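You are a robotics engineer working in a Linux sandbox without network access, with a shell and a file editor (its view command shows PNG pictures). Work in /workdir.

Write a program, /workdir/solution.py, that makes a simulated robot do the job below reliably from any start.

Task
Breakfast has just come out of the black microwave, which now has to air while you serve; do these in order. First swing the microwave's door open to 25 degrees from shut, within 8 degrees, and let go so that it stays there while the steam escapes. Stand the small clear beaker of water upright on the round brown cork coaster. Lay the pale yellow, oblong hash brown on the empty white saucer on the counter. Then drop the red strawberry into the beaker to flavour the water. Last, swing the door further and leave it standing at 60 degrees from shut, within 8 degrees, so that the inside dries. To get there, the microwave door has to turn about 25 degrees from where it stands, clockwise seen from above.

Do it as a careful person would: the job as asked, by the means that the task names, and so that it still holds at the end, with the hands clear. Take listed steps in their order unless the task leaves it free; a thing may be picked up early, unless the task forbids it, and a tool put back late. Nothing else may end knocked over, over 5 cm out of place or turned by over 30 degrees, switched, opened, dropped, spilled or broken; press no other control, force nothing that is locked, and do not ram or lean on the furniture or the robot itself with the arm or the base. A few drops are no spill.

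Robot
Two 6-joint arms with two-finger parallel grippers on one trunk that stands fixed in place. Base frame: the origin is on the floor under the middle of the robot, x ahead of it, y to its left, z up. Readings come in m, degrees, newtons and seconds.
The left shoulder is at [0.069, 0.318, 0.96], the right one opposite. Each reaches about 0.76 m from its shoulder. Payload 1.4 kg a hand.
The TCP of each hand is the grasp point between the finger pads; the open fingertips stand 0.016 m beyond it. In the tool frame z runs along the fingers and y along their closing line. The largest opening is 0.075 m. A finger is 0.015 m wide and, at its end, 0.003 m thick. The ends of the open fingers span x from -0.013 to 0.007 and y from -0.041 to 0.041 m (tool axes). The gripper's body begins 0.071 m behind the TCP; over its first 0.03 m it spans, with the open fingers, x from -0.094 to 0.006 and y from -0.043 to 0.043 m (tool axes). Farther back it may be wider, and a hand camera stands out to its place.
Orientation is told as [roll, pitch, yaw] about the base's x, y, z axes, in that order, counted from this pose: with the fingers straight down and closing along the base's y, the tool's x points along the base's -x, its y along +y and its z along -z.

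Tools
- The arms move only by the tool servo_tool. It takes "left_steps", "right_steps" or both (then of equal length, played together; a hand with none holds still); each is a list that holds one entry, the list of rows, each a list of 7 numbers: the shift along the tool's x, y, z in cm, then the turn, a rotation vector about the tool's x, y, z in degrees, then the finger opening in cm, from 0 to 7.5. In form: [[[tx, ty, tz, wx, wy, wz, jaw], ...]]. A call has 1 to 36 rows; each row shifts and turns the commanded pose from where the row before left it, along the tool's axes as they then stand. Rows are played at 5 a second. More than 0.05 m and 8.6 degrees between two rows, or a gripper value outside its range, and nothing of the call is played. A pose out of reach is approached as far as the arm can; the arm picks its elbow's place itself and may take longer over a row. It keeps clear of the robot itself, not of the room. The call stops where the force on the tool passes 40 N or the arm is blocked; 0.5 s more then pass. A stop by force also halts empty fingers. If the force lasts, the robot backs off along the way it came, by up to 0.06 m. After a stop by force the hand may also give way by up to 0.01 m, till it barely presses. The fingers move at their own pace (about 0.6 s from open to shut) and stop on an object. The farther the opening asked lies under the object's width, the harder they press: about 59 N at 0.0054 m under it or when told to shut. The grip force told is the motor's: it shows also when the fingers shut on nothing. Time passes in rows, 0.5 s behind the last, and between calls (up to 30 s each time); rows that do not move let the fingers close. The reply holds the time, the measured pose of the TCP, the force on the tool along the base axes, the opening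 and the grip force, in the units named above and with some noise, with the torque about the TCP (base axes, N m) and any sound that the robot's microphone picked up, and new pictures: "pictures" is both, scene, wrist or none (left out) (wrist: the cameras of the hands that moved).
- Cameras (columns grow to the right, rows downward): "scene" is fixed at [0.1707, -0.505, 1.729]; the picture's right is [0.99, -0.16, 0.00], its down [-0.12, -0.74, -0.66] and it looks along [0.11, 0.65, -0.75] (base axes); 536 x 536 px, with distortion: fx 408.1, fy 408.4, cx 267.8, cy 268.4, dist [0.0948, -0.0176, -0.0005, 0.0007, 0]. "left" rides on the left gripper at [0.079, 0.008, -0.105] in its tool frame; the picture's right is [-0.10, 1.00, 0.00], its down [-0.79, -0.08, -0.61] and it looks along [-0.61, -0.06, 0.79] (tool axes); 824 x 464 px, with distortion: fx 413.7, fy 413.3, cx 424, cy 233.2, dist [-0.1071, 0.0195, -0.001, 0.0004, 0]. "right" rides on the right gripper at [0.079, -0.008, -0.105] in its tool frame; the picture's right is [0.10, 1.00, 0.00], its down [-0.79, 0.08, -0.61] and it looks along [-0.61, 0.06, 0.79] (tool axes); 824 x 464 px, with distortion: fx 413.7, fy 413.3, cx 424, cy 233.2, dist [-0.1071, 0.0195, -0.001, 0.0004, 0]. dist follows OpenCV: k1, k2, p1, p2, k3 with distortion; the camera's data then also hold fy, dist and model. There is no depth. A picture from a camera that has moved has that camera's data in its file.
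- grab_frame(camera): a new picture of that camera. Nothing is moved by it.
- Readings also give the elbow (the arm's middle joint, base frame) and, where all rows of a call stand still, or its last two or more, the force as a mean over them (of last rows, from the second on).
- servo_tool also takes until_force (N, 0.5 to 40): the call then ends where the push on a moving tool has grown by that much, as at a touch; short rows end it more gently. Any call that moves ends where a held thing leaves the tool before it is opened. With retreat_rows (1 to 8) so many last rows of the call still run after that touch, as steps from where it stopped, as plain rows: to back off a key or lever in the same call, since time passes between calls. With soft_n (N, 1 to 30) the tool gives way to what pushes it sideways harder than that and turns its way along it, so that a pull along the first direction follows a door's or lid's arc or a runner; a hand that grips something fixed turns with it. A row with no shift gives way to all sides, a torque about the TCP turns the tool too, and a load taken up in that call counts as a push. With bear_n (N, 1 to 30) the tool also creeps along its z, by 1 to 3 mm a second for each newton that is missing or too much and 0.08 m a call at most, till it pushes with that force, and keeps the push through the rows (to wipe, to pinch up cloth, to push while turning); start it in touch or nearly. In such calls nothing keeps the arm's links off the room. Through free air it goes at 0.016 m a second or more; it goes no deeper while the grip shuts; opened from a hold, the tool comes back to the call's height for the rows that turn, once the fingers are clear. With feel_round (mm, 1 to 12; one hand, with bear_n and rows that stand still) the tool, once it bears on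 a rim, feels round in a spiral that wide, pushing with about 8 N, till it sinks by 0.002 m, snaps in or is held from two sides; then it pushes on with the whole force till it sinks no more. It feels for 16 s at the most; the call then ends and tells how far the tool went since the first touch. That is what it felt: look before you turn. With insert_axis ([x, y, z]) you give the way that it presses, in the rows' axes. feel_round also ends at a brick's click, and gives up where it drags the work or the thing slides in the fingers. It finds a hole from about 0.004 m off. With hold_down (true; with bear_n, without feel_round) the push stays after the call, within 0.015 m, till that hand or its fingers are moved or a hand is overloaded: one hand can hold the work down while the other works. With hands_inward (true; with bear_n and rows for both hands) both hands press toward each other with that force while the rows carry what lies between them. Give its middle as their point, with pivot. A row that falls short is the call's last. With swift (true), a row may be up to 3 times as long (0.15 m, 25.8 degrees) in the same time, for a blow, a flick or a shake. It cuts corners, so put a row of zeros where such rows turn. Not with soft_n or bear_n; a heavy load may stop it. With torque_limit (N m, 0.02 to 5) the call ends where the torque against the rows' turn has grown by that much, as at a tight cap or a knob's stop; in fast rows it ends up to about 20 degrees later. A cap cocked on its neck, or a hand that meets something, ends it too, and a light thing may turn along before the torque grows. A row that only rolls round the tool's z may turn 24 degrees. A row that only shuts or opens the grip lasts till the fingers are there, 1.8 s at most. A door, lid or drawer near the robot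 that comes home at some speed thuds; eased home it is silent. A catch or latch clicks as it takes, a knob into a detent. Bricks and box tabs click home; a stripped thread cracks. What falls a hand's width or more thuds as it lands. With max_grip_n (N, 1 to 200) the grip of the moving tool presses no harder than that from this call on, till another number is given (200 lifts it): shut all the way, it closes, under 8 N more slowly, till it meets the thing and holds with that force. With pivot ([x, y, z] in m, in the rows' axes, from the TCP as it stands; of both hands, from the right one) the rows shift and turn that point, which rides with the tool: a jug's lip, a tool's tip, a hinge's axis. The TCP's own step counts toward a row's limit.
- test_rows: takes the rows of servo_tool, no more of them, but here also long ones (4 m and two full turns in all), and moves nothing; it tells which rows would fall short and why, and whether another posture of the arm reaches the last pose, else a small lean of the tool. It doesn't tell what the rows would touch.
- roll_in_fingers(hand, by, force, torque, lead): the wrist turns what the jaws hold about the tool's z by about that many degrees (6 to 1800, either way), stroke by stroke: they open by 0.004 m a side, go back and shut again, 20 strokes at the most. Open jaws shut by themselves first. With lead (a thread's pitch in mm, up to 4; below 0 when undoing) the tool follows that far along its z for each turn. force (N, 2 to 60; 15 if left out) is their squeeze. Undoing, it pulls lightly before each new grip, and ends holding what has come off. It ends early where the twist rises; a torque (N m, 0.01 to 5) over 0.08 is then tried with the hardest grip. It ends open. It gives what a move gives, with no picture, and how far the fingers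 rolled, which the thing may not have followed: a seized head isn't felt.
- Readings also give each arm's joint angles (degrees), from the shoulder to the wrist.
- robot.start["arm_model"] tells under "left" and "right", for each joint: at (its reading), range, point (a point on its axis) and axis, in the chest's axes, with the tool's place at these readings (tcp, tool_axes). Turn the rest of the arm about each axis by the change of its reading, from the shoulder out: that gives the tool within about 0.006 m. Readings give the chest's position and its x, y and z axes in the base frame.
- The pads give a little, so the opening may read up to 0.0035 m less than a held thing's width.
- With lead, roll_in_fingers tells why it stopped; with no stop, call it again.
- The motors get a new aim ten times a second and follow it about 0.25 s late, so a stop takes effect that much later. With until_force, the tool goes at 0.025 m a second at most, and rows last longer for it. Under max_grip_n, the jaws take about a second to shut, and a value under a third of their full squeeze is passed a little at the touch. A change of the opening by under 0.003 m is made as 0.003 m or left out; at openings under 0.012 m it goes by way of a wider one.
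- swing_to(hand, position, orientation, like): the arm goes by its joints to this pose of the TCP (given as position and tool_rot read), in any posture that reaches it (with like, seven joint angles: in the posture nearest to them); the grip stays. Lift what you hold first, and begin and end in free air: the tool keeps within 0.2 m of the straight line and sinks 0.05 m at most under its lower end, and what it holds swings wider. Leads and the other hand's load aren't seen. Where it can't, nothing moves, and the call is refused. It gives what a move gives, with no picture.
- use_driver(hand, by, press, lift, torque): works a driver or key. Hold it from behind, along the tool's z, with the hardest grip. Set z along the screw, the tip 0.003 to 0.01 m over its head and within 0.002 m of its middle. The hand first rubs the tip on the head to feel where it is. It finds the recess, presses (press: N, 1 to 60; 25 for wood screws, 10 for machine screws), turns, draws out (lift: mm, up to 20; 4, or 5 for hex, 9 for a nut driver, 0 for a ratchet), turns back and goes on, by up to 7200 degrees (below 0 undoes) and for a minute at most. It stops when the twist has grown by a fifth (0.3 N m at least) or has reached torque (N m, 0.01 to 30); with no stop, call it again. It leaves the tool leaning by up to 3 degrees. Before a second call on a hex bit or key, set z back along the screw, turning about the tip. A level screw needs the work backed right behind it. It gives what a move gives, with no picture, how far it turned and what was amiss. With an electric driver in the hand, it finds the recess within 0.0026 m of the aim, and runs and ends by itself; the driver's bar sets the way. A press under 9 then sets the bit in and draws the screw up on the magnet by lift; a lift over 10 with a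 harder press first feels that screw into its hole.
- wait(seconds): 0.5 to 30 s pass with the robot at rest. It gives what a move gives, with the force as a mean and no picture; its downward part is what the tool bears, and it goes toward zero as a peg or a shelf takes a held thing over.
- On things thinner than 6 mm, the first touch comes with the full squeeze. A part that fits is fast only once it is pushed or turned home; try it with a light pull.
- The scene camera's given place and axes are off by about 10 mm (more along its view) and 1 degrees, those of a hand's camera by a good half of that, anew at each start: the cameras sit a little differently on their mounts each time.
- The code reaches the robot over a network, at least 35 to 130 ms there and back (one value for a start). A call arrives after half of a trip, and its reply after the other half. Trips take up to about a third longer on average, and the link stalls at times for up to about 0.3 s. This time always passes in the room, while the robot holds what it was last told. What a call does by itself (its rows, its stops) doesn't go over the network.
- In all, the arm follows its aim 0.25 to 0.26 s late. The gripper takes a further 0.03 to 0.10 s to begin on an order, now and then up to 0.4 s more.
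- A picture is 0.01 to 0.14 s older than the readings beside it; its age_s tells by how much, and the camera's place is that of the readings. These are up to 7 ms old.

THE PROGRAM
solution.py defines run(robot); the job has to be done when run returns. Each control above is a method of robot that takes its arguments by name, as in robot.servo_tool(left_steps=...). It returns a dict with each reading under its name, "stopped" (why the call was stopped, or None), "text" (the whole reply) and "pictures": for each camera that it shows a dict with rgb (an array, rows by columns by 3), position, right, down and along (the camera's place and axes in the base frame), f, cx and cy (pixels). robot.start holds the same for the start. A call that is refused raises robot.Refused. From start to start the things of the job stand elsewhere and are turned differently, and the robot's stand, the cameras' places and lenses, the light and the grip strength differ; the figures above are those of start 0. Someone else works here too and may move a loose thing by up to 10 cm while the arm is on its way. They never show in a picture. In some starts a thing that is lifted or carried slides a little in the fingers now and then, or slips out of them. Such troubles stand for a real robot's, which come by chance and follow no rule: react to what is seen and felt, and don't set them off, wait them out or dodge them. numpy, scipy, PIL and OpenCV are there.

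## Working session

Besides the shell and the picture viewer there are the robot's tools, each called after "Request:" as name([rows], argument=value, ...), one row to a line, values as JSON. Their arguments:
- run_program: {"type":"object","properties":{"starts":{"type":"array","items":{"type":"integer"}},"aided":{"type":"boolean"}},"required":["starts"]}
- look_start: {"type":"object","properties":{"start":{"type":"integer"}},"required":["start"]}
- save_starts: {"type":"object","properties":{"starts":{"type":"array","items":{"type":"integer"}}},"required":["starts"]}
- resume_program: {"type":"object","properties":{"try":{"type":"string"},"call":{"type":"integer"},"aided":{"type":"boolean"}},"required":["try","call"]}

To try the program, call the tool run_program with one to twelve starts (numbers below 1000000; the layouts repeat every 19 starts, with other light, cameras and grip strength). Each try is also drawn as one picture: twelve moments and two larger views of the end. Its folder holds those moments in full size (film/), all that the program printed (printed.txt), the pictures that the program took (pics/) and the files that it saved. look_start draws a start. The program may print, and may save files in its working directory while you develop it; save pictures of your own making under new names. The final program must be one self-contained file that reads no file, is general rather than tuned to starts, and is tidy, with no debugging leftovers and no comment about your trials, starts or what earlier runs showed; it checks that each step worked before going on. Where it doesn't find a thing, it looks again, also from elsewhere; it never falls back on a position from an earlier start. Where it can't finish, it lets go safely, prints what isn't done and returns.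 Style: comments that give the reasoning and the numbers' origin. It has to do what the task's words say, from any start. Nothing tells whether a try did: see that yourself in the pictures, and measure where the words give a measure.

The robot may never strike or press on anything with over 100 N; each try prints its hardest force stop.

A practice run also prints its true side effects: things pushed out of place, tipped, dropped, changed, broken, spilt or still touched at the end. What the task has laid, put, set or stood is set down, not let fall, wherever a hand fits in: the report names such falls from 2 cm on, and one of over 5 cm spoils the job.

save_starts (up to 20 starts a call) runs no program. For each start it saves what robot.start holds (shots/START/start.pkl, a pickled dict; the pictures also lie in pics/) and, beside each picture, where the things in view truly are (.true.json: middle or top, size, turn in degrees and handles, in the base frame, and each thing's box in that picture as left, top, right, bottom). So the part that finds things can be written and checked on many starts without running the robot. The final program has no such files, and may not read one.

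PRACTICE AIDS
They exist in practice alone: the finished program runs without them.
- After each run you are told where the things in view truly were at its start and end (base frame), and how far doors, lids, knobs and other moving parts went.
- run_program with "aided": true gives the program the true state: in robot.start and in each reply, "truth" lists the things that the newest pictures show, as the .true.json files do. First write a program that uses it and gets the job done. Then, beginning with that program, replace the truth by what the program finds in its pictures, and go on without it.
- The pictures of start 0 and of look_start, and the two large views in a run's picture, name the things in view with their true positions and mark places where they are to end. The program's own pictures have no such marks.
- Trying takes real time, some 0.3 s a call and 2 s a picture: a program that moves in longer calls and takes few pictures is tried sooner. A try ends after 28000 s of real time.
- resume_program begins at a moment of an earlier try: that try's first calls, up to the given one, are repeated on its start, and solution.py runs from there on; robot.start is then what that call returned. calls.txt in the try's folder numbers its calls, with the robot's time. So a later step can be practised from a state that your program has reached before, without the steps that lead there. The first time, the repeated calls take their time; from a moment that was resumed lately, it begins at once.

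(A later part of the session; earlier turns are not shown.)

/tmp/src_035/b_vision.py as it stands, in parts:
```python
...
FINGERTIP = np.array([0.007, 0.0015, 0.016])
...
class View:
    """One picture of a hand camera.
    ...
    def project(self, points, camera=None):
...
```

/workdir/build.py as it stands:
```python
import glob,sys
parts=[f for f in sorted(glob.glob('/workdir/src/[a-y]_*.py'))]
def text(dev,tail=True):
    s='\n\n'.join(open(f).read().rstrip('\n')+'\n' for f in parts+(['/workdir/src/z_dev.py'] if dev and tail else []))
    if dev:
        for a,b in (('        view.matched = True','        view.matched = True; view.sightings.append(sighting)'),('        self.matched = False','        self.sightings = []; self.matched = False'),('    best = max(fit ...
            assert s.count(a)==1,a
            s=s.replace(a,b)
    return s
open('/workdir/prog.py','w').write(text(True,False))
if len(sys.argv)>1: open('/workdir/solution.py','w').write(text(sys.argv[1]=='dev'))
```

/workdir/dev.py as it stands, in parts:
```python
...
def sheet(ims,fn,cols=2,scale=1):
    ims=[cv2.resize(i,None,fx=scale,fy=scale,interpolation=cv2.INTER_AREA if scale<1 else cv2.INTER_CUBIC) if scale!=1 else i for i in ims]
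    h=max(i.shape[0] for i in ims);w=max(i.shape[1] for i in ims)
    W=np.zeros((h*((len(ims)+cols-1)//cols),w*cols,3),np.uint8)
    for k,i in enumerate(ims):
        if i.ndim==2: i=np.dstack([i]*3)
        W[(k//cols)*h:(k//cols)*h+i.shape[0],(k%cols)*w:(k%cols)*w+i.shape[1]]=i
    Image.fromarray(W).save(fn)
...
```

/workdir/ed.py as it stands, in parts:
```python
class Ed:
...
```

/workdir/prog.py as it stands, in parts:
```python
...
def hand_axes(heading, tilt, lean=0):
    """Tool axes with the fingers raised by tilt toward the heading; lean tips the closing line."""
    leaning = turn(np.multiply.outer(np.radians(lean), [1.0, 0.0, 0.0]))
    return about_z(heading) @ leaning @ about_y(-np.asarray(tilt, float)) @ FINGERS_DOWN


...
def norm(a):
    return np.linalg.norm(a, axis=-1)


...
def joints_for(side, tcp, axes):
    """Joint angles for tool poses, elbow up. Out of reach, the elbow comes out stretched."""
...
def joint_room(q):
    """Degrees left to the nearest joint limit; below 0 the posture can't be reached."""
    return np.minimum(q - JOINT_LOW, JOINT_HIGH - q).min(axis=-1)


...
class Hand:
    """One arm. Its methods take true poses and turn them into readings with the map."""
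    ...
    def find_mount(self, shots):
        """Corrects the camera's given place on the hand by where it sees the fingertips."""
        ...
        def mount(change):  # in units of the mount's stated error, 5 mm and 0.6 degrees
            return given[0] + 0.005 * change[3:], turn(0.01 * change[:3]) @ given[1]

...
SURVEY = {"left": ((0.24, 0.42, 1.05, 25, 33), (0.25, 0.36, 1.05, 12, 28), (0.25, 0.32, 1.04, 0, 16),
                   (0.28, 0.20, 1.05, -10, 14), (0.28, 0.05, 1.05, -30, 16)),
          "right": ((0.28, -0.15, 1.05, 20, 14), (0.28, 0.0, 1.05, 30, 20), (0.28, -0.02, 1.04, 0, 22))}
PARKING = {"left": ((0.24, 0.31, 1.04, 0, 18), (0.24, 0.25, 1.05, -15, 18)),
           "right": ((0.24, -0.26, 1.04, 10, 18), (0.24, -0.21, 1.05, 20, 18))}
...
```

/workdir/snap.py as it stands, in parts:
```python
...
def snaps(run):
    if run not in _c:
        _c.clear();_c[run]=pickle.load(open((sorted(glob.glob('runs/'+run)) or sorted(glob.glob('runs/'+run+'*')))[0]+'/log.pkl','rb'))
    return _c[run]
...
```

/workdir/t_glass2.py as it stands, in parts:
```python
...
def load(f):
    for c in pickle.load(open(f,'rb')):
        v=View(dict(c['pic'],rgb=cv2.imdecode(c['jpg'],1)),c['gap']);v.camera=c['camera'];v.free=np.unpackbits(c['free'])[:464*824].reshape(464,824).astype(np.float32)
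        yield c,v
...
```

Request:
run_program(starts=[9516,3816,9508,9509,9510,9513,9514,9517])

```text
start 9516: the program ran to its end; ended at 306 s after 169 calls; force stops 0; side effects: none; picture: runs/035_start9516/film.png
truly, at the start (base frame, m): microwave door middle [0.443, 0.626, 1.006], turned to 0.0 degrees (shut 0.0, open 100.0); water beaker middle [0.41, -0.052, 0.89], turned 53.0 degrees; cork coaster middle [0.308, 0.123, 0.853], turned -86.0 degrees; hash brown middle [0.41, 0.172, 0.858], turned -8.0 degrees; side saucer middle [0.37, 0.303, 0.863], turned 96.0 degrees; strawberry middle [0.338, 0.015, 0.865], turned 82.0 degrees; funnel middle [0.548, -0.273, 0.97], turned -90.0 degrees; microwave time dial middle [0.418, 0.377, 1.012], turned to 0.0 degrees (shut 0.0, open 330.0); microwave stop button middle [0.427, 0.399, 0.901], slid to -0.0 (shut 0.0, open 0.002); microwave start button middle [0.427, 0.355, 0.901], slid to -0.0 (shut 0.0, open 0.002); serving board middle [0.626, -0.184, 0.97], turned -90.0 degrees; serving board middle [0.626, -0.152, 0.963], turned -90.0 degrees; board rack middle [0.626, -0.104, 0.915], turned -90.0 degrees; serving board middle [0.626, -0.12, 0.985], turned -90.0 degrees; toothpick canister middle [0.335, 0.865, 0.925], turned -90.0 degrees; serving board middle [0.626, -0.088, 0.968], turned -90.0 degrees
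truly, at the end (base frame, m): microwave door middle [0.27, 0.709, 1.006], turned to 59.8 degrees (shut 0.0, open 100.0); water beaker middle [0.306, 0.124, 0.896], turned 50.0 degrees; cork coaster middle [0.308, 0.123, 0.853], turned -86.0 degrees; hash brown middle [0.366, 0.305, 0.872], turned 23.0 degrees; side saucer middle [0.37, 0.303, 0.863], turned 96.0 degrees; strawberry middle [0.299, 0.123, 0.904], turned 69.0 degrees; funnel middle [0.548, -0.273, 0.97], turned -90.0 degrees; kettle lid middle [-0.275, 0.4, 1.06], turned -90.0 degrees; stove kettle middle [-0.287, 0.39, 1.034], turned -140.0 degrees; serving board middle [0.626, -0.184, 0.97], turned -90.0 degrees; serving board middle [0.626, -0.152, 0.963], turned -90.0 degrees; serving board middle [0.626, -0.12, 0.985], turned -90.0 degrees; serving board middle [0.626, -0.088, 0.968], turned -90.0 degrees; toothpick canister middle [0.335, 0.865, 0.925], turned -90.0 degrees; stone coaster middle [0.504, 0.065, 0.91], turned -90.0 degrees; stone coaster middle [0.505, 0.065, 0.899], turned -90.0 degrees
truly, parts that move: microwave door turns from 0 (shut) to 100 (open) degrees: 0 at the start, 0 to 59.8 on the way, 59.8 at the end; microwave time dial turns from 0 (shut) to 330 (open) degrees: 0 at the start, 0 to 0 on the way, 0 at the end; microwave stop button slides from 0 (shut) to 2 (open) mm: -0 at the start, -0 to -0 on the way, -0 at the end; microwave start button slides from 0 (shut) to 2 (open) mm: -0 at the start, -0 to -0 on the way, -0 at the end; microwave turntable turns from 0 (shut) to 90 (open) degrees: 0 at the start, 0 to 0 on the way, 0 at the end
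Trouble: the hash brown has been moved
Trouble: the strawberry is not in front of the hand

start 3816: the program ran to its end; ended at 369 s after 194 calls; force stops 0; side effects: none; picture: runs/035_start3816/film.png
truly, at the start (base frame, m): microwave door middle [0.443, 0.626, 1.006], turned to 0.0 degrees (shut 0.0, open 100.0); water beaker middle [0.41, -0.052, 0.89], turned 53.0 degrees; cork coaster middle [0.308, 0.123, 0.853], turned -86.0 degrees; hash brown middle [0.41, 0.172, 0.858], turned -8.0 degrees; side saucer middle [0.37, 0.303, 0.863], turned 96.0 degrees; strawberry middle [0.338, 0.015, 0.865], turned 82.0 degrees; funnel middle [0.548, -0.273, 0.97], turned -90.0 degrees; microwave time dial middle [0.418, 0.377, 1.012], turned to 0.0 degrees (shut 0.0, open 330.0); microwave stop button middle [0.427, 0.399, 0.901], slid to -0.0 (shut 0.0, open 0.002); microwave start button middle [0.427, 0.355, 0.901], slid to -0.0 (shut 0.0, open 0.002); serving board middle [0.626, -0.184, 0.97], turned -90.0 degrees; serving board middle [0.626, -0.152, 0.963], turned -90.0 degrees; board rack middle [0.626, -0.104, 0.915], turned -90.0 degrees; serving board middle [0.626, -0.12, 0.985], turned -90.0 degrees; toothpick canister middle [0.335, 0.865, 0.925], turned -90.0 degrees; serving board middle [0.626, -0.088, 0.968], turned -90.0 degrees
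truly, at the end (base frame, m): microwave door middle [0.269, 0.711, 1.006], turned to 60.6 degrees (shut 0.0, open 100.0); water beaker middle [0.305, 0.124, 0.896], turned 63.0 degrees; cork coaster middle [0.308, 0.123, 0.853], turned -86.0 degrees; hash brown middle [0.371, 0.299, 0.871], turned -68.0 degrees; side saucer middle [0.37, 0.303, 0.863], turned 96.0 degrees; strawberry middle [0.305, 0.12, 0.907], turned 22.0 degrees; funnel middle [0.548, -0.273, 0.97], turned -90.0 degrees; kettle lid middle [-0.275, 0.4, 1.06], turned -90.0 degrees; utensil holder middle [0.383, -0.548, 1.237], turned -90.0 degrees; stove kettle middle [-0.287, 0.39, 1.034], turned -140.0 degrees; teaspoon middle [0.373, -0.543, 1.245], turned 77.0 degrees; table fork middle [0.395, -0.537, 1.263], turned 92.0 degrees; serving board middle [0.626, -0.184, 0.97], turned -90.0 degrees; serving board middle [0.626, -0.152, 0.963], turned -90.0 degrees; serving board middle [0.626, -0.12, 0.985], turned -90.0 degrees; toothpick canister middle [0.335, 0.865, 0.925], turned -90.0 degrees
truly, parts that move: microwave door turns from 0 (shut) to 100 (open) degrees: 0 at the start, 0 to 60.7 on the way, 60.6 at the end; microwave time dial turns from 0 (shut) to 330 (open) degrees: 0 at the start, 0 to 0 on the way, 0 at the end; microwave stop button slides from 0 (shut) to 2 (open) mm: -0 at the start, -0 to -0 on the way, -0 at the end; microwave start button slides from 0 (shut) to 2 (open) mm: -0 at the start, -0 to -0 on the way, -0 at the end; microwave turntable turns from 0 (shut) to 90 (open) degrees: 0 at the start, 0 to 0 on the way, 0 at the end
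Trouble: the strawberry slipped out of the fingers

start 9508: the program ran to its end; ended at 261 s after 148 calls; force stops 0; side effects: none; picture: runs/035_start9508/film.png
truly, at the start (base frame, m): microwave door middle [0.493, 0.626, 1.006], turned to 0.0 degrees (shut 0.0, open 100.0); water beaker middle [0.475, -0.005, 0.89], turned -88.0 degrees; cork coaster middle [0.365, 0.116, 0.853], turned 4.0 degrees; hash brown middle [0.488, 0.18, 0.858], turned -90.0 degrees; side saucer middle [0.375, 0.263, 0.863], turned 167.0 degrees; strawberry middle [0.361, -0.008, 0.865], turned -156.0 degrees; microwave start button middle [0.477, 0.355, 0.901], slid to -0.0 (shut 0.0, open 0.002); microwave stop button middle [0.477, 0.399, 0.901], slid to -0.0 (shut 0.0, open 0.002); microwave time dial middle [0.468, 0.377, 1.012], turned to 0.0 degrees (shut 0.0, open 330.0); stone coaster middle [0.562, 0.067, 0.888], turned -90.0 degrees; stone coaster middle [0.562, 0.067, 0.877], turned -90.0 degrees; saucer middle [0.623, 0.22, 0.863], turned -80.0 degrees; stone coaster middle [0.563, 0.065, 0.899], turned -90.0 degrees; stone coaster middle [0.562, 0.065, 0.91], turned -90.0 degrees; stone coaster middle [0.563, 0.064, 0.866], turned -90.0 degrees; stone coaster middle [0.565, 0.064, 0.855], turned -90.0 degrees
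truly, at the end (base frame, m): microwave door middle [0.32, 0.71, 1.006], turned to 59.9 degrees (shut 0.0, open 100.0); water beaker middle [0.367, 0.119, 0.896], turned -88.0 degrees; cork coaster middle [0.365, 0.116, 0.853], turned 4.0 degrees; hash brown middle [0.374, 0.263, 0.873], turned -119.0 degrees; side saucer middle [0.375, 0.263, 0.863], turned 167.0 degrees; strawberry middle [0.367, 0.122, 0.913], turned -158.0 degrees; toothpick canister middle [0.385, 0.865, 0.925], turned -90.0 degrees; funnel middle [0.606, -0.273, 0.97], turned -90.0 degrees; kettle lid middle [-0.225, 0.4, 1.06], turned -90.0 degrees; stove kettle middle [-0.237, 0.39, 1.034], turned -140.0 degrees
truly, parts that move: microwave door turns from 0 (shut) to 100 (open) degrees: 0 at the start, 0 to 59.9 on the way, 59.9 at the end; microwave start button slides from 0 (shut) to 2 (open) mm: -0 at the start, -0 to -0 on the way, -0 at the end; microwave stop button slides from 0 (shut) to 2 (open) mm: -0 at the start, -0 to -0 on the way, -0 at the end; microwave time dial turns from 0 (shut) to 330 (open) degrees: 0 at the start, 0 to 0 on the way, 0 at the end; microwave turntable turns from 0 (shut) to 90 (open) degrees: 0 at the start, 0 to 0 on the way, 0 at the end

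start 9509: the program ran to its end; ended at 301 s after 147 calls; force stops 0; side effects: none; picture: runs/035_start9509/film.png
truly, at the start (base frame, m): microwave door middle [0.493, 0.626, 1.006], turned to -0.0 degrees (shut 0.0, open 100.0); water beaker middle [0.42, -0.089, 0.89], turned 129.0 degrees; cork coaster middle [0.377, 0.081, 0.853], turned -86.0 degrees; hash brown middle [0.547, 0.18, 0.858], turned -90.0 degrees; side saucer middle [0.402, 0.267, 0.863], turned 55.0 degrees; strawberry middle [0.427, 0.002, 0.865], turned -29.0 degrees; toothpick canister middle [0.385, 0.865, 0.925], turned -90.0 degrees; microwave stop button middle [0.477, 0.399, 0.901], slid to -0.0 (shut 0.0, open 0.002); funnel middle [0.665, -0.273, 0.97], turned -90.0 degrees; microwave start button middle [0.477, 0.355, 0.901], slid to -0.0 (shut 0.0, open 0.002); microwave time dial middle [0.468, 0.377, 1.012], turned to 0.0 degrees (shut 0.0, open 330.0); jute shopping bag middle [0.414, -0.68, 0.805], turned -90.0 degrees
truly, at the end (base frame, m): microwave door middle [0.319, 0.711, 1.006], turned to 60.4 degrees (shut 0.0, open 100.0); water beaker middle [0.376, 0.084, 0.896], turned 129.0 degrees; cork coaster middle [0.377, 0.081, 0.853], turned -86.0 degrees; hash brown middle [0.401, 0.267, 0.872], turned -139.0 degrees; side saucer middle [0.402, 0.267, 0.863], turned 55.0 degrees; strawberry middle [0.372, 0.078, 0.904], turned -34.0 degrees; toothpick canister middle [0.385, 0.865, 0.925], turned -90.0 degrees; kettle lid middle [-0.225, 0.4, 1.06], turned -90.0 degrees; stove kettle middle [-0.237, 0.39, 1.034], turned -140.0 degrees
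truly, parts that move: microwave door turns from 0 (shut) to 100 (open) degrees: -0 at the start, -0 to 60.4 on the way, 60.4 at the end; microwave stop button slides from 0 (shut) to 2 (open) mm: -0 at the start, -0 to -0 on the way, -0 at the end; microwave start button slides from 0 (shut) to 2 (open) mm: -0 at the start, -0 to -0 on the way, -0 at the end; microwave time dial turns from 0 (shut) to 330 (open) degrees: 0 at the start, 0 to 0 on the way, 0 at the end; microwave turntable turns from 0 (shut) to 90 (open) degrees: 0 at the start, 0 to 0 on the way, 0 at the end

start 9510: the program ran to its end; ended at 287 s after 151 calls; force stops 0; side effects: none; picture: runs/035_start9510/film.png
truly, at the start (base frame, m): microwave door middle [0.493, 0.626, 1.006], turned to 0.0 degrees (shut 0.0, open 100.0); water beaker middle [0.407, -0.109, 0.89], turned -153.0 degrees; cork coaster middle [0.362, 0.167, 0.853], turned -101.0 degrees; hash brown middle [0.498, 0.088, 0.858], turned -84.0 degrees; side saucer middle [0.418, 0.335, 0.863], turned 95.0 degrees; strawberry middle [0.396, 0.001, 0.865], turned 154.0 degrees; toothpick canister middle [0.385, 0.865, 0.925], turned -90.0 degrees; funnel middle [0.633, -0.257, 0.97], turned -90.0 degrees; microwave stop button middle [0.477, 0.399, 0.901], slid to -0.0 (shut 0.0, open 0.002); microwave start button middle [0.477, 0.355, 0.901], slid to -0.0 (shut 0.0, open 0.002); microwave time dial middle [0.468, 0.377, 1.012], turned to 0.0 degrees (shut 0.0, open 330.0); jute shopping bag middle [0.414, -0.68, 0.805], turned -90.0 degrees; serving board middle [0.71, -0.168, 0.97], turned -90.0 degrees; serving board middle [0.71, -0.136, 0.963], turned -90.0 degrees
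truly, at the end (base frame, m): microwave door middle [0.319, 0.711, 1.006], turned to 60.4 degrees (shut 0.0, open 100.0); water beaker middle [0.363, 0.172, 0.896], turned -153.0 degrees; cork coaster middle [0.362, 0.167, 0.853], turned -101.0 degrees; hash brown middle [0.417, 0.335, 0.871], turned -4.0 degrees; side saucer middle [0.418, 0.335, 0.863], turned 95.0 degrees; strawberry middle [0.368, 0.171, 0.904], turned 167.0 degrees; toothpick canister middle [0.385, 0.865, 0.925], turned -90.0 degrees; kettle lid middle [-0.225, 0.4, 1.06], turned -90.0 degrees; funnel middle [0.633, -0.257, 0.97], turned -90.0 degrees; stove kettle middle [-0.237, 0.39, 1.034], turned -140.0 degrees
truly, parts that move: microwave door turns from 0 (shut) to 100 (open) degrees: 0 at the start, 0 to 60.4 on the way, 60.4 at the end; microwave stop button slides from 0 (shut) to 2 (open) mm: -0 at the start, -0 to -0 on the way, -0 at the end; microwave start button slides from 0 (shut) to 2 (open) mm: -0 at the start, -0 to -0 on the way, -0 at the end; microwave time dial turns from 0 (shut) to 330 (open) degrees: 0 at the start, 0 to 0 on the way, 0 at the end; microwave turntable turns from 0 (shut) to 90 (open) degrees: 0 at the start, 0 to 0 on the way, 0 at the end

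start 9513: the program ran to its end; ended at 249 s after 141 calls; force stops 0; side effects: none; picture: runs/035_start9513/film.png
truly, at the start (base frame, m): microwave door middle [0.493, 0.626, 1.006], turned to 0.0 degrees (shut 0.0, open 100.0); water beaker middle [0.466, -0.064, 0.89], turned 164.0 degrees; cork coaster middle [0.357, 0.0, 0.853], turned 103.0 degrees; hash brown middle [0.541, 0.18, 0.858], turned -90.0 degrees; side saucer middle [0.395, 0.274, 0.863], turned -10.0 degrees; strawberry middle [0.431, 0.094, 0.865], turned -26.0 degrees; microwave start button middle [0.477, 0.355, 0.901], slid to -0.0 (shut 0.0, open 0.002); microwave stop button middle [0.477, 0.399, 0.901], slid to -0.0 (shut 0.0, open 0.002); microwave time dial middle [0.468, 0.377, 1.012], turned to 0.0 degrees (shut 0.0, open 330.0); funnel middle [0.658, -0.273, 0.97], turned -90.0 degrees; stone coaster middle [0.614, 0.067, 0.888], turned -90.0 degrees; stone coaster middle [0.614, 0.067, 0.877], turned -90.0 degrees; stone coaster middle [0.614, 0.065, 0.91], turned -90.0 degrees; stone coaster middle [0.615, 0.065, 0.899], turned -90.0 degrees; stone coaster middle [0.615, 0.064, 0.866], turned -90.0 degrees; stone coaster middle [0.617, 0.064, 0.855], turned -90.0 degrees
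truly, at the end (base frame, m): microwave door middle [0.32, 0.71, 1.006], turned to 60.2 degrees (shut 0.0, open 100.0); water beaker middle [0.358, -0.001, 0.896], turned 165.0 degrees; cork coaster middle [0.357, 0.0, 0.853], turned 103.0 degrees; hash brown middle [0.394, 0.272, 0.872], turned -101.0 degrees; side saucer middle [0.395, 0.274, 0.863], turned -10.0 degrees; strawberry middle [0.349, -0.004, 0.904], turned 38.0 degrees; toothpick canister middle [0.385, 0.865, 0.925], turned -90.0 degrees; kettle lid middle [-0.225, 0.4, 1.06], turned -90.0 degrees; stove kettle middle [-0.237, 0.39, 1.034], turned -140.0 degrees
truly, parts that move: microwave door turns from 0 (shut) to 100 (open) degrees: 0 at the start, 0 to 60.2 on the way, 60.2 at the end; microwave start button slides from 0 (shut) to 2 (open) mm: -0 at the start, -0 to -0 on the way, -0 at the end; microwave stop button slides from 0 (shut) to 2 (open) mm: -0 at the start, -0 to -0 on the way, -0 at the end; microwave time dial turns from 0 (shut) to 330 (open) degrees: 0 at the start, 0 to 0 on the way, 0 at the end; microwave turntable turns from 0 (shut) to 90 (open) degrees: 0 at the start, 0 to 0 on the way, 0 at the end

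start 9514: the program ran to its end; ended at 297 s after 163 calls; force stops 0; side effects: none; picture: runs/035_start9514/film.png
truly, at the start (base frame, m): microwave door middle [0.493, 0.626, 1.006], turned to 0.0 degrees (shut 0.0, open 100.0); water beaker middle [0.38, -0.186, 0.89], turned 94.0 degrees; cork coaster middle [0.367, 0.107, 0.853], turned -169.0 degrees; hash brown middle [0.481, 0.18, 0.858], turned -90.0 degrees; side saucer middle [0.374, 0.292, 0.863], turned -2.0 degrees; strawberry middle [0.447, 0.011, 0.865], turned 123.0 degrees; microwave start button middle [0.477, 0.355, 0.901], slid to -0.0 (shut 0.0, open 0.002); microwave stop button middle [0.477, 0.399, 0.901], slid to -0.0 (shut 0.0, open 0.002); microwave time dial middle [0.468, 0.377, 1.012], turned to 0.0 degrees (shut 0.0, open 330.0); funnel middle [0.599, -0.273, 0.97], turned -90.0 degrees; saucer middle [0.616, 0.22, 0.863], turned -80.0 degrees; stone coaster middle [0.554, 0.067, 0.888], turned -90.0 degrees; stone coaster middle [0.554, 0.067, 0.877], turned -90.0 degrees; stone coaster middle [0.554, 0.065, 0.91], turned -90.0 degrees; stone coaster middle [0.555, 0.064, 0.866], turned -90.0 degrees; stone coaster middle [0.557, 0.064, 0.855], turned -90.0 degrees
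truly, at the end (base frame, m): microwave door middle [0.319, 0.711, 1.006], turned to 60.4 degrees (shut 0.0, open 100.0); water beaker middle [0.369, 0.108, 0.896], turned 95.0 degrees; cork coaster middle [0.367, 0.107, 0.853], turned -170.0 degrees; hash brown middle [0.373, 0.293, 0.872], turned -60.0 degrees; side saucer middle [0.374, 0.292, 0.863], turned -2.0 degrees; strawberry middle [0.375, 0.107, 0.904], turned 161.0 degrees; toothpick canister middle [0.385, 0.865, 0.925], turned -90.0 degrees; funnel middle [0.599, -0.273, 0.97], turned -90.0 degrees; utensil holder middle [0.433, -0.548, 1.237], turned -90.0 degrees; kettle lid middle [-0.225, 0.4, 1.06], turned -90.0 degrees; stove kettle middle [-0.237, 0.39, 1.034], turned -140.0 degrees; serving board middle [0.676, -0.184, 0.97], turned -90.0 degrees
truly, parts that move: microwave door turns from 0 (shut) to 100 (open) degrees: 0 at the start, 0 to 60.4 on the way, 60.4 at the end; microwave start button slides from 0 (shut) to 2 (open) mm: -0 at the start, -0 to -0 on the way, -0 at the end; microwave stop button slides from 0 (shut) to 2 (open) mm: -0 at the start, -0 to -0 on the way, -0 at the end; microwave time dial turns from 0 (shut) to 330 (open) degrees: 0 at the start, 0 to 0 on the way, 0 at the end; microwave turntable turns from 0 (shut) to 90 (open) degrees: 0 at the start, 0 to 0 on the way, 0 at the end

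start 9517: the program ran to its end; ended at 241 s after 138 calls; force stops 0; side effects: none; picture: runs/035_start9517/film.png
truly, at the start (base frame, m): microwave door middle [0.493, 0.676, 1.006], turned to 0.0 degrees (shut 0.0, open 100.0); water beaker middle [0.468, -0.108, 0.89], turned -140.0 degrees; cork coaster middle [0.373, 0.129, 0.853], turned -93.0 degrees; hash brown middle [0.492, 0.23, 0.858], turned -90.0 degrees; side saucer middle [0.368, 0.268, 0.863], turned -178.0 degrees; strawberry middle [0.472, 0.037, 0.865], turned 149.0 degrees; funnel middle [0.61, -0.223, 0.97], turned -90.0 degrees; serving board middle [0.687, -0.134, 0.97], turned -90.0 degrees; serving board middle [0.687, -0.102, 0.963], turned -90.0 degrees; board rack middle [0.687, -0.054, 0.915], turned -90.0 degrees; microwave stop button middle [0.477, 0.449, 0.901], slid to -0.0 (shut 0.0, open 0.002); toothpick canister middle [0.385, 0.915, 0.925], turned -90.0 degrees; serving board middle [0.687, -0.07, 0.985], turned -90.0 degrees; serving board middle [0.687, -0.038, 0.968], turned -90.0 degrees; microwave start button middle [0.477, 0.404, 0.901], slid to -0.0 (shut 0.0, open 0.002); microwave time dial middle [0.468, 0.427, 1.012], turned to 0.0 degrees (shut 0.0, open 330.0)
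truly, at the end (base frame, m): microwave door middle [0.32, 0.76, 1.006], turned to 60.2 degrees (shut 0.0, open 100.0); water beaker middle [0.375, 0.131, 0.896], turned -140.0 degrees; cork coaster middle [0.373, 0.129, 0.853], turned -93.0 degrees; hash brown middle [0.367, 0.267, 0.873], turned -110.0 degrees; side saucer middle [0.368, 0.268, 0.863], turned -178.0 degrees; strawberry middle [0.378, 0.136, 0.913], turned 146.0 degrees; toothpick canister middle [0.385, 0.915, 0.925], turned -90.0 degrees; funnel middle [0.61, -0.223, 0.97], turned -90.0 degrees
truly, parts that move: microwave door turns from 0 (shut) to 100 (open) degrees: 0 at the start, 0 to 60.2 on the way, 60.2 at the end; microwave stop button slides from 0 (shut) to 2 (open) mm: -0 at the start, -0 to -0 on the way, -0 at the end; microwave start button slides from 0 (shut) to 2 (open) mm: -0 at the start, -0 to -0 on the way, -0 at the end; microwave time dial turns from 0 (shut) to 330 (open) degrees: 0 at the start, 0 to 0 on the way, 0 at the end; microwave turntable turns from 0 (shut) to 90 (open) degrees: 0 at the start, 0 to 0 on the way, 0 at the end
```

```bash
cd /workdir && for r in 9516 3816; do echo == $r; sed -n '/pick_up hash/,$p' runs/035_start$r/log.txt | grep -v "^ #\|SETTLE\|RED" | cut -c1-190 | head -48; done
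```

```text
== 9516
>> pick_up hash brown
PLAN hash brown 4.6 left [180.   0.  25.  -3.   0.]
LOOK 17 l lev 0.8511 door 23.3 hash v0.9 s0.88 f1.0 x0|  
!! pick_up the hash brown has been moved
>> pick_up hash brown
PLAN hash brown 6.8 left [ 0.    0.   30.   -6.   -0.01]
LOOK 18 l lev 0.8515 door 23.2 sauc v0.2 s1.00 f0.6 x8| hash v1.0 s0.89 f1.0 x0|  
LOOK 19 l lev 0.8515 door 23.2 sauc v0.2 s1.00 f0.9 x0| hash v1.0 s0.91 f0.9 x0|  
LOOK 20 l lev 0.8515 door 23.2 hash v1.0 s0.84 f0.9 x2|  
LOOK 21 l lev 0.8515 door 23.2   HELD hash brown [-3.9  0.6 29.4] rot [-5. -0. -1.] v0.8 s0.83 true []
>> set_down 
LOOK 22 l lev 0.8515 door 23.2   HELD hash brown [-4.7  0.5 30.2] rot [ 1. -0. 29.] v0.8 s0.86 true []
>> look_around 
LOOK 23 l lev 0.8511 door 23.2 sauc v0.9 s0.93 f1.0 x15|  HELD hash brown [-5.8  0.6 31.2] rot [ 1.  2. 52.] v0.8 s0.83 true []
LOOK 24 l lev 0.8507 door 23.3 sauc v0.8 s0.94 f0.6 x14|  HELD hash brown [-5.8  0.6 31.2] rot [-0. -0. 32.] v0.7 s0.00 true []
>> let_go 
JAW 0.063 left true [0.3564 0.2952 0.899 ] h32 t30 lean-2 z-level 0.0483
>> confirm 
LOOK 25 l lev 0.8508 door 23.3 sauc v0.9 s0.88 f0.7 x2| hash v1.0 s0.77 f1.0 x3|  
>> pick_up strawberry
PLAN strawberry 0.8 left [180 -12   0   0   0]
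LOOK 26 l lev 0.8508 door 23.3   
!! pick_up the strawberry is not in front of the hand
>> inspect 
LOOK 27 l lev 0.8509 door 23.3 stra v1.0 s0.81 f0.6 x0|  
>> pick_up strawberry
PLAN strawberry 0.9 left [180   0   0   0   0]
LOOK 28 l lev 0.8509 door 23.3 stra v1.0 s0.80 f0.7 x1|  
LOOK 29 l lev 0.8509 door 23.3 stra v1.0 s0.81 f0.6 x1|  
LOOK 30 l lev 0.8509 door 23.3 stra v1.0 s0.78 f0.6 x0|  
LOOK 31 l lev 0.8509 door 23.3   HELD strawberry [-1.3  0.8 21.2] rot [-0.  1. 68.] v0.6 s0.75 true []
>> set_down 
LOOK 32 l lev 0.8506 door 23.3 coas v0.7 s0.82 f0.9 x21| beak v0.8 s0.94 f0.2 x0|  HELD strawberry [-1.5  0.9 21.4] rot [-1.  1. 57.] v0.6 s0.72 true []
>> let_go 
JAW 0.041 left true [0.3114 0.1296 0.9604] h-114 t1 lean0 z-level 0.1098
>> confirm 
LOOK 33 l lev 0.8507 door 23.3 coas v0.6 s0.95 f0.9 x0| beak v1.0 s0.91 f0.0 x0| LOST ['strawberry'] 
>> pull_door 
LOOK 34 l lev 0.8508 door 24.0 hand v0.8 s0.82 f0.9 x3| door v0.5 s0.83 f0.7 x5| LOST ['strawberry'] 
JAW 0 left true [0.2502 0.5101 0.9902] h27 t75 lean-0 z-level 0.1394
JAW 0.027 left true [0.103  0.6714 0.9926] h21 t76 lean0 z-level 0.1418
LOOK 35 l lev 0.8508 door 59.5  LOST ['strawberry'] 
>> see_door 
>> inspect 
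LOOK 36 l lev 0.8509 door 59.1 door v0.5 s0.76 f0.8 x0| LOST ['strawberry'] 
END 915s
== 3816
>> pick_up hash brown
PLAN hash brown 8.4 left [ 0.  0. 25. -6.  0.]
>> inspect 
LOOK 25 l lev 0.8462 door 24.0 coas v0.4 s0.91 f0.9 x9| hash v1.0 s0.94 f1.0 x3| beak v1.0 s0.91 f-0.1 x3|  
PLAN hash brown 7.4 left [0. 0. 5. 0. 0.]
LOOK 26 l lev 0.8461 door 24.0 sauc v0.5 s1.00 f1.0 x3| hash v1.0 s1.00 f0.9 x3| stra v0.7 s0.93 f0.9 x0|  
PLAN hash brown 7.4 left [0. 0. 5. 0. 0.]
LOOK 27 l lev 0.8458 door 24.0 sauc v0.8 s0.91 f0.6 x10| hash v1.0 s0.92 f0.9 x3|  
PLAN hash brown 7.8 left [0. 0. 5. 0. 0.]
LOOK 28 l lev 0.8458 door 24.0 hash v1.0 s0.92 f0.9 x6|  
LOOK 29 l lev 0.8458 door 24.0 hash v1.0 s0.91 f0.9 x0|  
LOOK 30 l lev 0.8458 door 24.0 hash v1.0 s0.81 f0.9 x2|  
LOOK 31 l lev 0.8458 door 24.0   HELD hash brown [ 1.7  0.3 26.3] rot [ 0.  2. -8.] v0.7 s0.68 true []
>> set_down 
LOOK 32 l lev 0.8457 door 24.0 sauc v0.6 s0.97 f0.4 x16|  HELD hash brown [ 1.7  0.3 26.3] rot [ -0.   0. -68.] v0.8 s0.51 true []
LOOK 33 l lev 0.8457 door 24.0 sauc v0.6 s0.88 f0.3 x1|  HELD hash brown [ 1.7  0.3 26.3] rot [ -0.   0. -68.] v0.8 s0.53 true []
>> let_go 
JAW 0.063 left true [0.368  0.3076 0.892 ] h-67 t7 lean0 z-level 0.0463
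>> confirm 
LOOK 34 l lev 0.8456 door 24.0 sauc v0.9 s0.82 f0.5 x4| hash v1.0 s0.72 f1.0 x0|  
>> pick_up strawberry
PLAN strawberry 0.8 left [180 -12   0   0   0]
LOOK 35 l lev 0.8454 door 24.0 stra v1.0 s0.92 f0.8 x8|  
LOOK 36 l lev 0.8454 door 24.0 coas v0.2 s1.00 f0.9 x4| stra v1.0 s0.88 f0.7 x4|  
LOOK 37 l lev 0.8454 door 24.0 stra v1.0 s0.78 f0.7 x1|  
LOOK 38 l lev 0.8455 door 24.0 coas v0.2 s1.00 f0.9 x5|  HELD strawberry [-1.  -0.  26.9] rot [ 0. -0. 67.] v0.7 s0.55 true []
>> set_down 
!! set_down the strawberry slipped out of the fingers
>> recover 
JAW 0 left true [0.3257 0.0784 0.9802] h-113 t1 lean1 z-level 0.1348
JAW 0.075 left true [0.3257 0.0784 0.9801] h-113 t1 lean1 z-level 0.1347
>> confirm 
LOOK 39 l lev 0.8455 door 24.0 coas v0.2 s1.00 f0.9 x13| beak v0.8 s0.77 f0.6 x0| stra v1.0 s0.92 f0.7 x0|  
>> pick_up strawberry
PLAN strawberry 1.1 left [180   0   0   0   0]
LOOK 40 l lev 0.8456 door 24.0 coas v0.4 s0.92 f0.8 x1| stra v1.0 s0.89 f0.7 x1| beak v1.0 s0.98 f0.2 x0|  
LOOK 41 l lev 0.8457 door 24.0 coas v0.4 s1.00 f0.8 x2| stra v1.0 s0.81 f0.7 x0| beak v0.7 s1.00 f0.1 x1|  
LOOK 42 l lev 0.8455 door 24.0 coas v0.4 s0.96 f0.7 x5| stra v1.0 s0.84 f0.7 x1| beak v0.5 s0.97 f0.1 x1|  
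LOOK 43 l lev 0.8456 door 24.0 coas v0.5 s1.00 f0.8 x7| beak v0.7 s0.96 f0.1 x1|  HELD strawberry [-1.4 -0.  23.7] rot [ 0. -0. 67.] v0.6 s0.61 true []
>> set_down 
LOOK 44 l lev 0.8456 door 24.0 coas v0.7 s0.87 f0.9 x9| beak v0.7 s0.91 f-0.0 x1|  HELD strawberry [-1.4 -0.  23.7] rot [-0.  0. 47.] v0.6 s0.56 true []
>> let_go 
JAW 0.041 left true [0.3129 0.1321 0.9565] h-133 t0 lean-0 z-level 0.1109
>> confirm 
LOOK 45 l lev 0.8457 door 23.9 coas v0.7 s0.91 f1.0 x0| beak v1.0 s0.92 f-0.2 x3| LOST ['strawberry'] 
>> pull_door 
LOOK 46 l lev 0.8457 door 23.9 hand v0.6 s0.72 f0.9 x0| door v0.4 s0.76 f0.7 x5| LOST ['strawberry'] 
JAW 0 left true [0.2508 0.5177 1.0384] h46 t74 lean-0 z-level 0.1928
```

```bash
cd /workdir && python - <<'E'
import cv2,numpy as np
from dev import *
a=[cv2.imread('runs/035_start9516/ov_%02d.jpg'%n)[...,::-1] for n in (17,26,27)]+[cv2.imread('runs/035_start3816/ov_%02d.jpg'%n)[...,::-1] for n in (37,38,39)]
sheet(a,'v/a.png',2,.8)
E
sed -n '/LOOK 37/,/LOOK 39/p' runs/035_start3816/log.txt | cut -c1-250
```

```text
LOOK 37 l lev 0.8454 door 24.0 stra v1.0 s0.78 f0.7 x1|  
 #128 t232.9 l n3 jaw5.5 [0.3388 0.0157 0.8696] err [-0.1 -0.9  5.4] 0.6 F [-0.6, -1.3, 10.4] gap 0.0549 0.0 {'until_force': 22.0}  
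 #129 t233.7 l n1 jaw5.5 [0.3388 0.0154 0.8695] err [-0.1 -1.2  5.3] 0.7 F [1.3, -3.3, 12.0] gap 0.0549 0.7   
 #130 t234.5 l n1 jaw5.5 [0.3387 0.0154 0.8695] err [-0.2 -1.2  5.3] 0.6 F [-0.1, -2.3, 11.8] gap 0.0549 0.2   
 #131 t235.3 l n1 jaw5.5 [0.3387 0.0156 0.8695] err [-0.2 -1.   5.3] 0.5 F [-1.4, -1.5, 9.9] gap 0.0549 0.1   
 #132 t236.1 l n1 jaw5.5 [0.3388 0.0157 0.8697] err [-0.1 -0.9  5.5] 0.6 F [-1.4, -0.4, 10.4] gap 0.0549 0.2   
SETTLE 5.5 5.6 
 #133 t237.3 l n2 jaw4.2 [0.3385 0.016  0.8695] err [-0.4 -0.6  5.3] 0.4 F [-1.0, -2.9, 10.5] gap 0.0423 2.7   
 #134 t243.3 l n3 jaw3.6 [0.3385 0.016  0.8695] err [-0.4 -0.6  5.3] 0.4 F [-0.1, -2.6, 10.9] gap 0.0423 2.4 {'max_grip_n': 1.5}  
 #135 t249.1 l n2 jaw0.0 [0.3384 0.016  0.8695] err [-0.5 -0.6  5.3] 0.4 F [-1.8, -2.5, 10.6] gap 0.0423 2.0 {'max_grip_n': 1.0499999999999998}  
 #136 t250.9 l n6 jaw0.0 [0.3385 0.0194 0.8817] err [  0.2   3.1 -12.8] 1.3 F [-1.2, 1.5, -0.1] gap 0.0322 1.3   
 #137 t251.9 l n1 jaw0.0 [0.339  0.0165 0.8878] err [ 0.7  0.2 -6.7] 0.7 F [6.5, -7.0, 0.0] gap 0.0322 0.8   
 #138 t252.7 l n1 jaw0.0 [0.3379 0.0173 0.8896] err [-0.4  1.  -4.9] 0.9 F [2.3, -1.4, -1.6] gap 0.0322 1.4   
 #139 t253.5 l n1 jaw0.0 [0.3382 0.0164 0.8921] err [-0.1  0.1 -2.4] 0.5 F [1.4, 0.0, -1.2] gap 0.0322 1.7   
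SETTLE 13.2 2.4 load
 #140 t254.3 l n1 jaw0.0 [0.3382 0.0164 0.8921] err [-0.1  0.1 -2.4] 0.5 F [0.8, 0.1, -2.3] gap 0.0322 1.0   
LOOK 38 l lev 0.8455 door 24.0 coas v0.2 s1.00 f0.9 x5|  HELD strawberry [-1.  -0.  26.9] rot [ 0. -0. 67.] v0.7 s0.55 true []
>> set_down 
 #141 t259.6 l n19 jaw0.0 [0.3232 0.0703 0.9775] err [ 16.6 -53.5   6.7] 0.9 F [1.0, -1.8, 0.9] gap 0.0 1.0  stopped in row 15 (left hand): the held thing left the tool; the commanded pose is now the measured one heard: thud / stopped in row 15 (left
!! set_down the strawberry slipped out of the fingers
>> recover 
JAW 0 left true [0.3257 0.0784 0.9802] h-113 t1 lean1 z-level 0.1348
 #142 t260.6 l n2 jaw0.0 [0.3232 0.0703 0.9774] err [ 0.   0.  -0.1] 0.0 F [0.6, 0.4, 0.2] gap 0.0 34.3   
JAW 0.075 left true [0.3257 0.0784 0.9801] h-113 t1 lean1 z-level 0.1347
 #143 t262.1 l n2 jaw7.5 [0.3234 0.0705 0.9774] err [ 0.2  0.2 -0.1] 0.1 F [1.0, -0.3, 1.3] gap 0.0749 0.1   
>> confirm 
 #144 t262.9 l n1 jaw7.5 [0.3234 0.0705 0.9774] err [ 0.2  0.2 -0.1] 0.1 F [0.2, -0.4, 0.3] gap 0.0749 0.1   
RED 0.000
LOOK 39 l lev 0.8455 door 24.0 coas v0.2 s1.00 f0.9 x13| beak v0.8 s0.77 f0.6 x0| stra v1.0 s0.92 f0.7 x0|  
```

View /workdir/v/a.png

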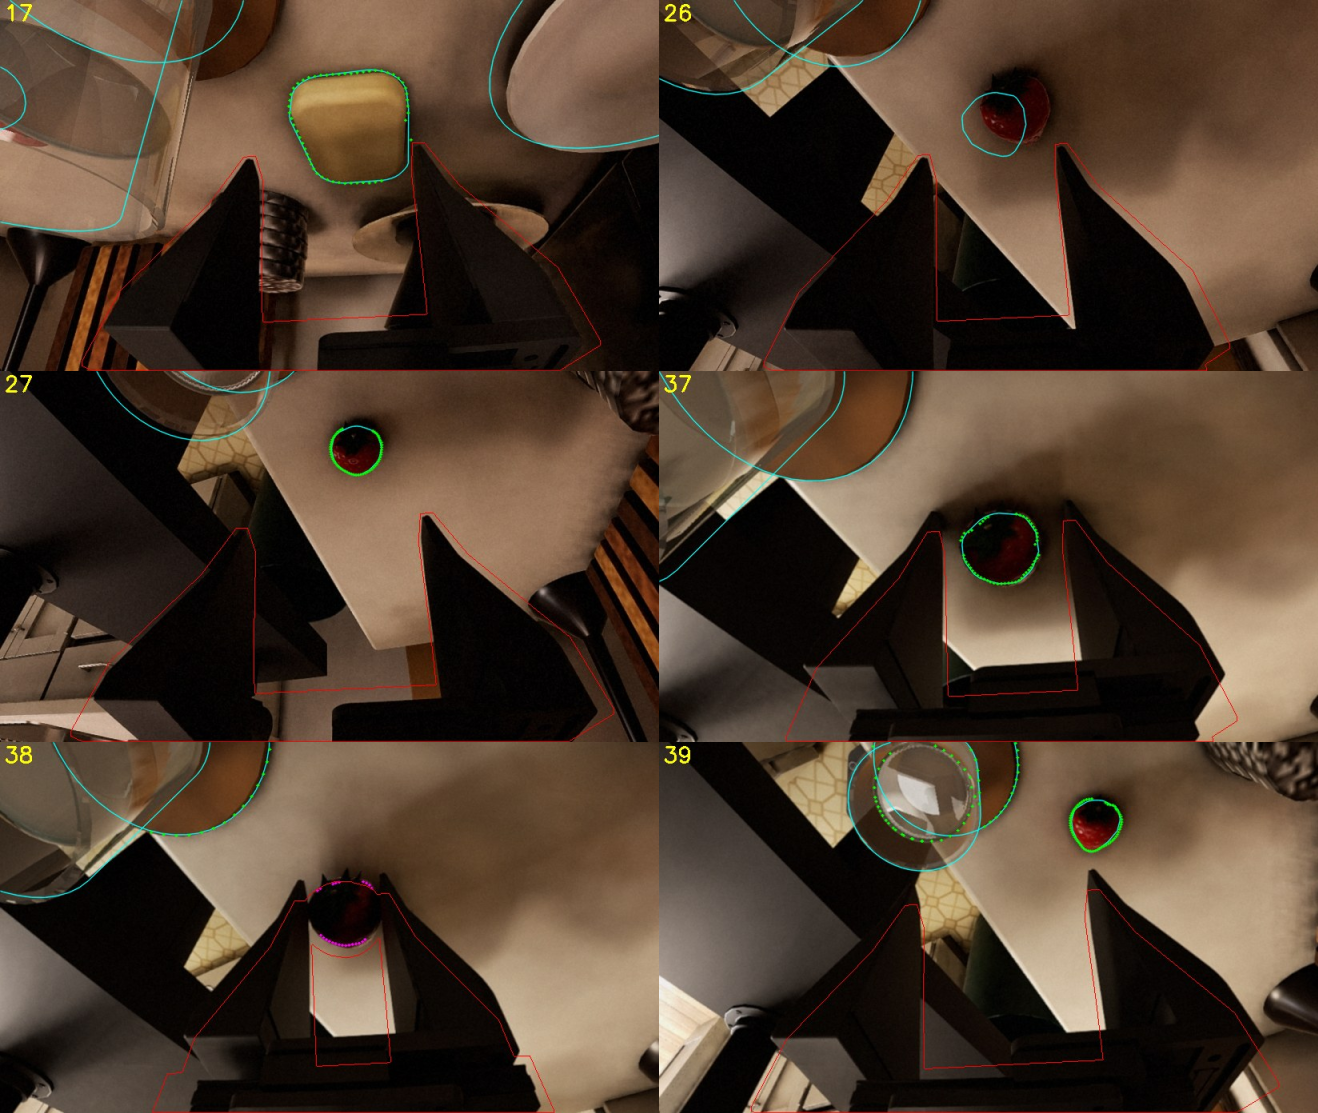

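```bash
cd /workdir && cat > tmp_b.py <<'E'
from snap import *
st,L,S=snaps('035_start3816')
def dec(p): return dict(p,rgb=cv2.imdecode(np.frombuffer(p['rgb'],np.uint8),1))
shots=[]
for s in S:
    if s['side']!=1: break
    shots.append((s['shot'][0],dec(s['shot'][1]),s['shot'][2]))
print(len(shots))
ims=[]
for k in (5,6,8,len(shots)):
    h=types.SimpleNamespace();print(k,Hand.find_mount(h,shots[:k]))
    mx=np.max([s[1]['rgb'] for s in shots[:k]],axis=0)
    ims.append(cv2.resize(mx[120:230,490:600],None,fx=4,fy=4))
g=cv2.GaussianBlur(np.float32(mx.max(axis=2)),(0,0),.8);print(np.median(g[:232]))
np.set_printoptions(linewidth=220);print(g[146:176:2,526:562:2].round().astype(int))
cv2.imwrite('v/a.png',np.hstack(ims)[...,::-1])
E
python tmp_b.py
```

```text
12
5 False
6 False
8 False
12 True
206.12148
[[191 193 195 198 200 201 203 204 204 204 204 201 200 199 199 196 194 192]
 [193 195 196 197 198 200 203 204 203 204 205 202 201 202 201 199 197 196]
 [194 195 196 196 198 199 202 203 203 207 206 205 203 203 202 202 199 197]
 [181 193 196 196 198 202 204 205 207 207 208 208 205 205 204 202 199 197]
 [131 153 182 198 201 201 203 205 209 208 208 206 205 206 207 206 203 200]
 [126 127 148 182 194 197 203 206 207 209 209 206 205 206 207 205 203 202]
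 [141 142 166 166 142 139 159 164 150 173 202 210 209 210 210 208 205 204]
 [120 138 152 126 115  97  77  61  52  70 135 183 190 191 197 202 201 202]
 [118 138 144 139 131  89  50  39  40  38  56 113 148 146 150 157 161 148]
 [125 141 142 142 133  88  51  39  40  40  39  60 117 142 143 144 151 137]
 [127 142 145 147 142  95  54  43  38  40  37  38  62 115 139 142 151 145]
 [136 145 150 173 180 110  55  48  38  37  36  35  37  65 119 140 151 149]
 [138 142 154 164 141  80  53  49  40  35  39  37  35  40  74 124 150 154]
 [131 138 148 145 127  72  53  50  44  37  40  38  36  37  39  74 134 156]
 [135 138 148 146 123  70  54  51  47  41  39  39  35  36  35  42  89 144]]
```

View /workdir/v/a.png

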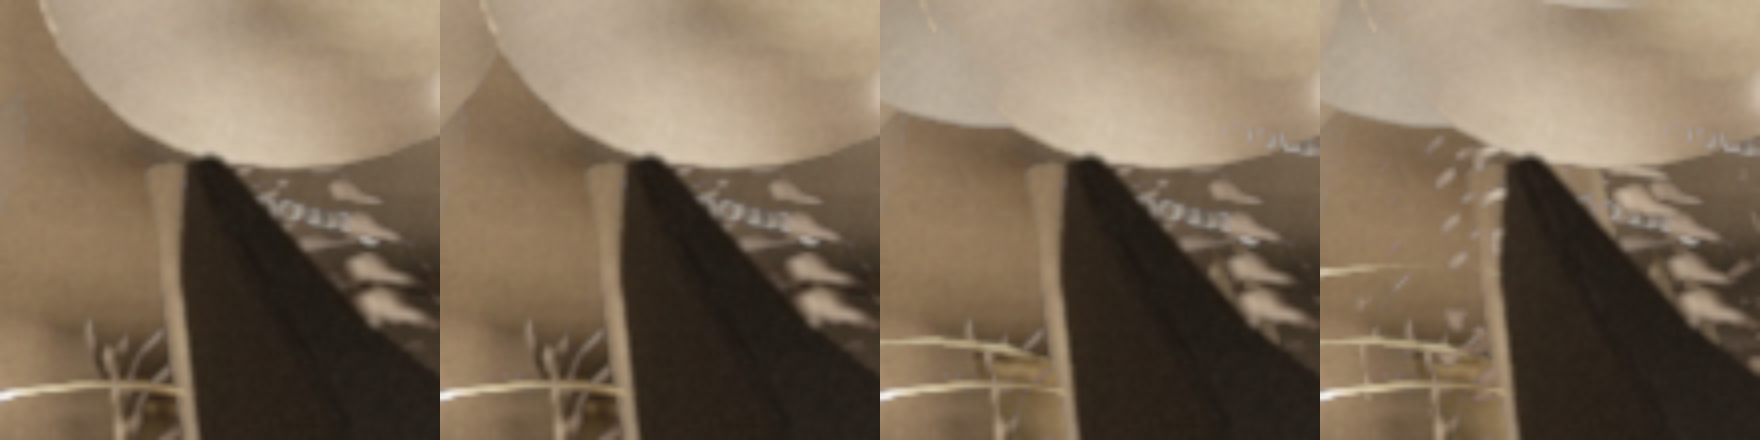

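```bash
cd /workdir && cat > tmp_a.py <<'E'
from ed import Ed
e=Ed('b_vision.py')
e('''            patch = grey[v - 12:v + 14, u - 14:u + 15]
            edge = (np.percentile(patch, 8) + np.percentile(patch[:8], 15)) / 2
''','''            # Its edge lies half way in brightness to the darkest of what is close around it.
            around, close = grey[v - 10:v + 31, u - 30:u + 31], down < 12
            edge = (np.median(around[wedge & close]) + np.percentile(around[band & close], 10)) / 2
            patch = grey[v - 12:v + 14, u - 14:u + 15]
''')
E
python tmp_a.py && python build.py && cat > tmp_b.py <<'E'
from snap import *
D=pickle.load(open('exp/tipshots.pkl','rb'))
def dec(p): return dict(p,rgb=cv2.imdecode(np.frombuffer(p['rgb'],np.uint8),1))
n=0;dd=[]
for (run,side),(shots,m) in D.items():
    shots=[(r,dec(p),g) for r,p,g in shots]
    h=types.SimpleNamespace()
    k=5 if side==1 else 3
    if Hand.find_mount(h,shots[:k]): n+=1
    else: print(run,side,'not found with',k,'of',len(shots))
    tips=(FINGERTIP+[0,.0375,0])*[[1,-1,1],[1,1,1]];v=View(shots[0][1],.075)
    d=(v.project(tips,h.mount)-v.project(tips,m)).ravel();dd.append(d)
    if abs(d).max()>1.5: print(run,side,d.round(1))
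    for gain in (.55,1.5):
        h2=types.SimpleNamespace()
        ok=Hand.find_mount(h2,[(r,dict(p,rgb=np.clip(p['rgb']*gain,0,255).astype('uint8')),g) for r,p,g in shots[:k]])
        d=norm(h2.mount[0]-h.mount[0])*1000
        if not ok or d>.7: print(run,side,gain,ok,round(d,1))
print(n,len(D),np.median(dd,axis=0))
for name,side in (('left',1),('right',-1)):
    for p in SURVEY[name]+PARKING[name]:
        print(name,p,[int(joint_room(joints_for(side,np.array([[p[0]+dx,p[1],p[2]]]),hand_axes(p[3],t)[None]))[0]) for dx in (0,.04) for t in (p[4],10,5,0,-5)])
E
python tmp_b.py
```

```text
024_start3816 1 [3.9 6.1 4.7 2.9]
024_start3816 -1 [0.  0.2 2.1 0.3]
027_start7601 -1 [-0.   0.3 -5.6  4.8]
027_start7606 1 [ 0.1  0.5 -0.2 10.3]
028_start7604 -1 [0.1 0.6 0.  5.6]
033_start7616 1 [ 0.   0.4 -3.9  7.5]
034_start9501 -1 [-0.1  0.7 -9.1 11.6]
034_start9516 1 [ 1.   4.1 32.7 57.1]
034_start9516 -1 [0.1 0.5 4.3 1. ]
120 120 [0.0034 0.0604 0.0117 0.1251]
left (0.24, 0.42, 1.05, 25, 33) [22, 3, 0, -4, -8, 26, 4, 0, -5, -10]
left (0.25, 0.36, 1.05, 12, 28) [16, 2, -1, -5, -8, 20, 3, 0, -5, -9]
left (0.25, 0.32, 1.04, 0, 16) [8, 4, 0, -3, -6, 11, 5, 1, -2, -6]
left (0.28, 0.2, 1.05, -10, 14) [7, 3, 0, -5, -9, 7, 3, -1, -6, -11]
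left (0.28, 0.05, 1.05, -30, 16) [8, 0, -5, -12, -19, 7, -1, -9, -18, -33]
left (0.24, 0.31, 1.04, 0, 18) [9, 3, 0, -3, -6, 12, 5, 1, -2, -6]
left (0.24, 0.25, 1.05, -15, 18) [7, 1, -1, -5, -8, 10, 3, 0, -4, -9]
right (0.28, -0.15, 1.05, 20, 14) [7, 3, -1, -5, -10, 7, 3, -2, -8, -14]
right (0.28, 0.0, 1.05, 30, 20) [10, -3, -12, -23, -32, 8, -9, -24, -28, -31]
right (0.28, -0.02, 1.04, 0, 22) [8, -1, -6, -10, -15, 8, -4, -10, -17, -31]
right (0.24, -0.26, 1.04, 10, 18) [9, 3, 0, -3, -6, 12, 5, 1, -2, -6]
right (0.24, -0.21, 1.05, 20, 18) [8, 2, -1, -5, -8, 11, 3, 0, -5, -9]
```

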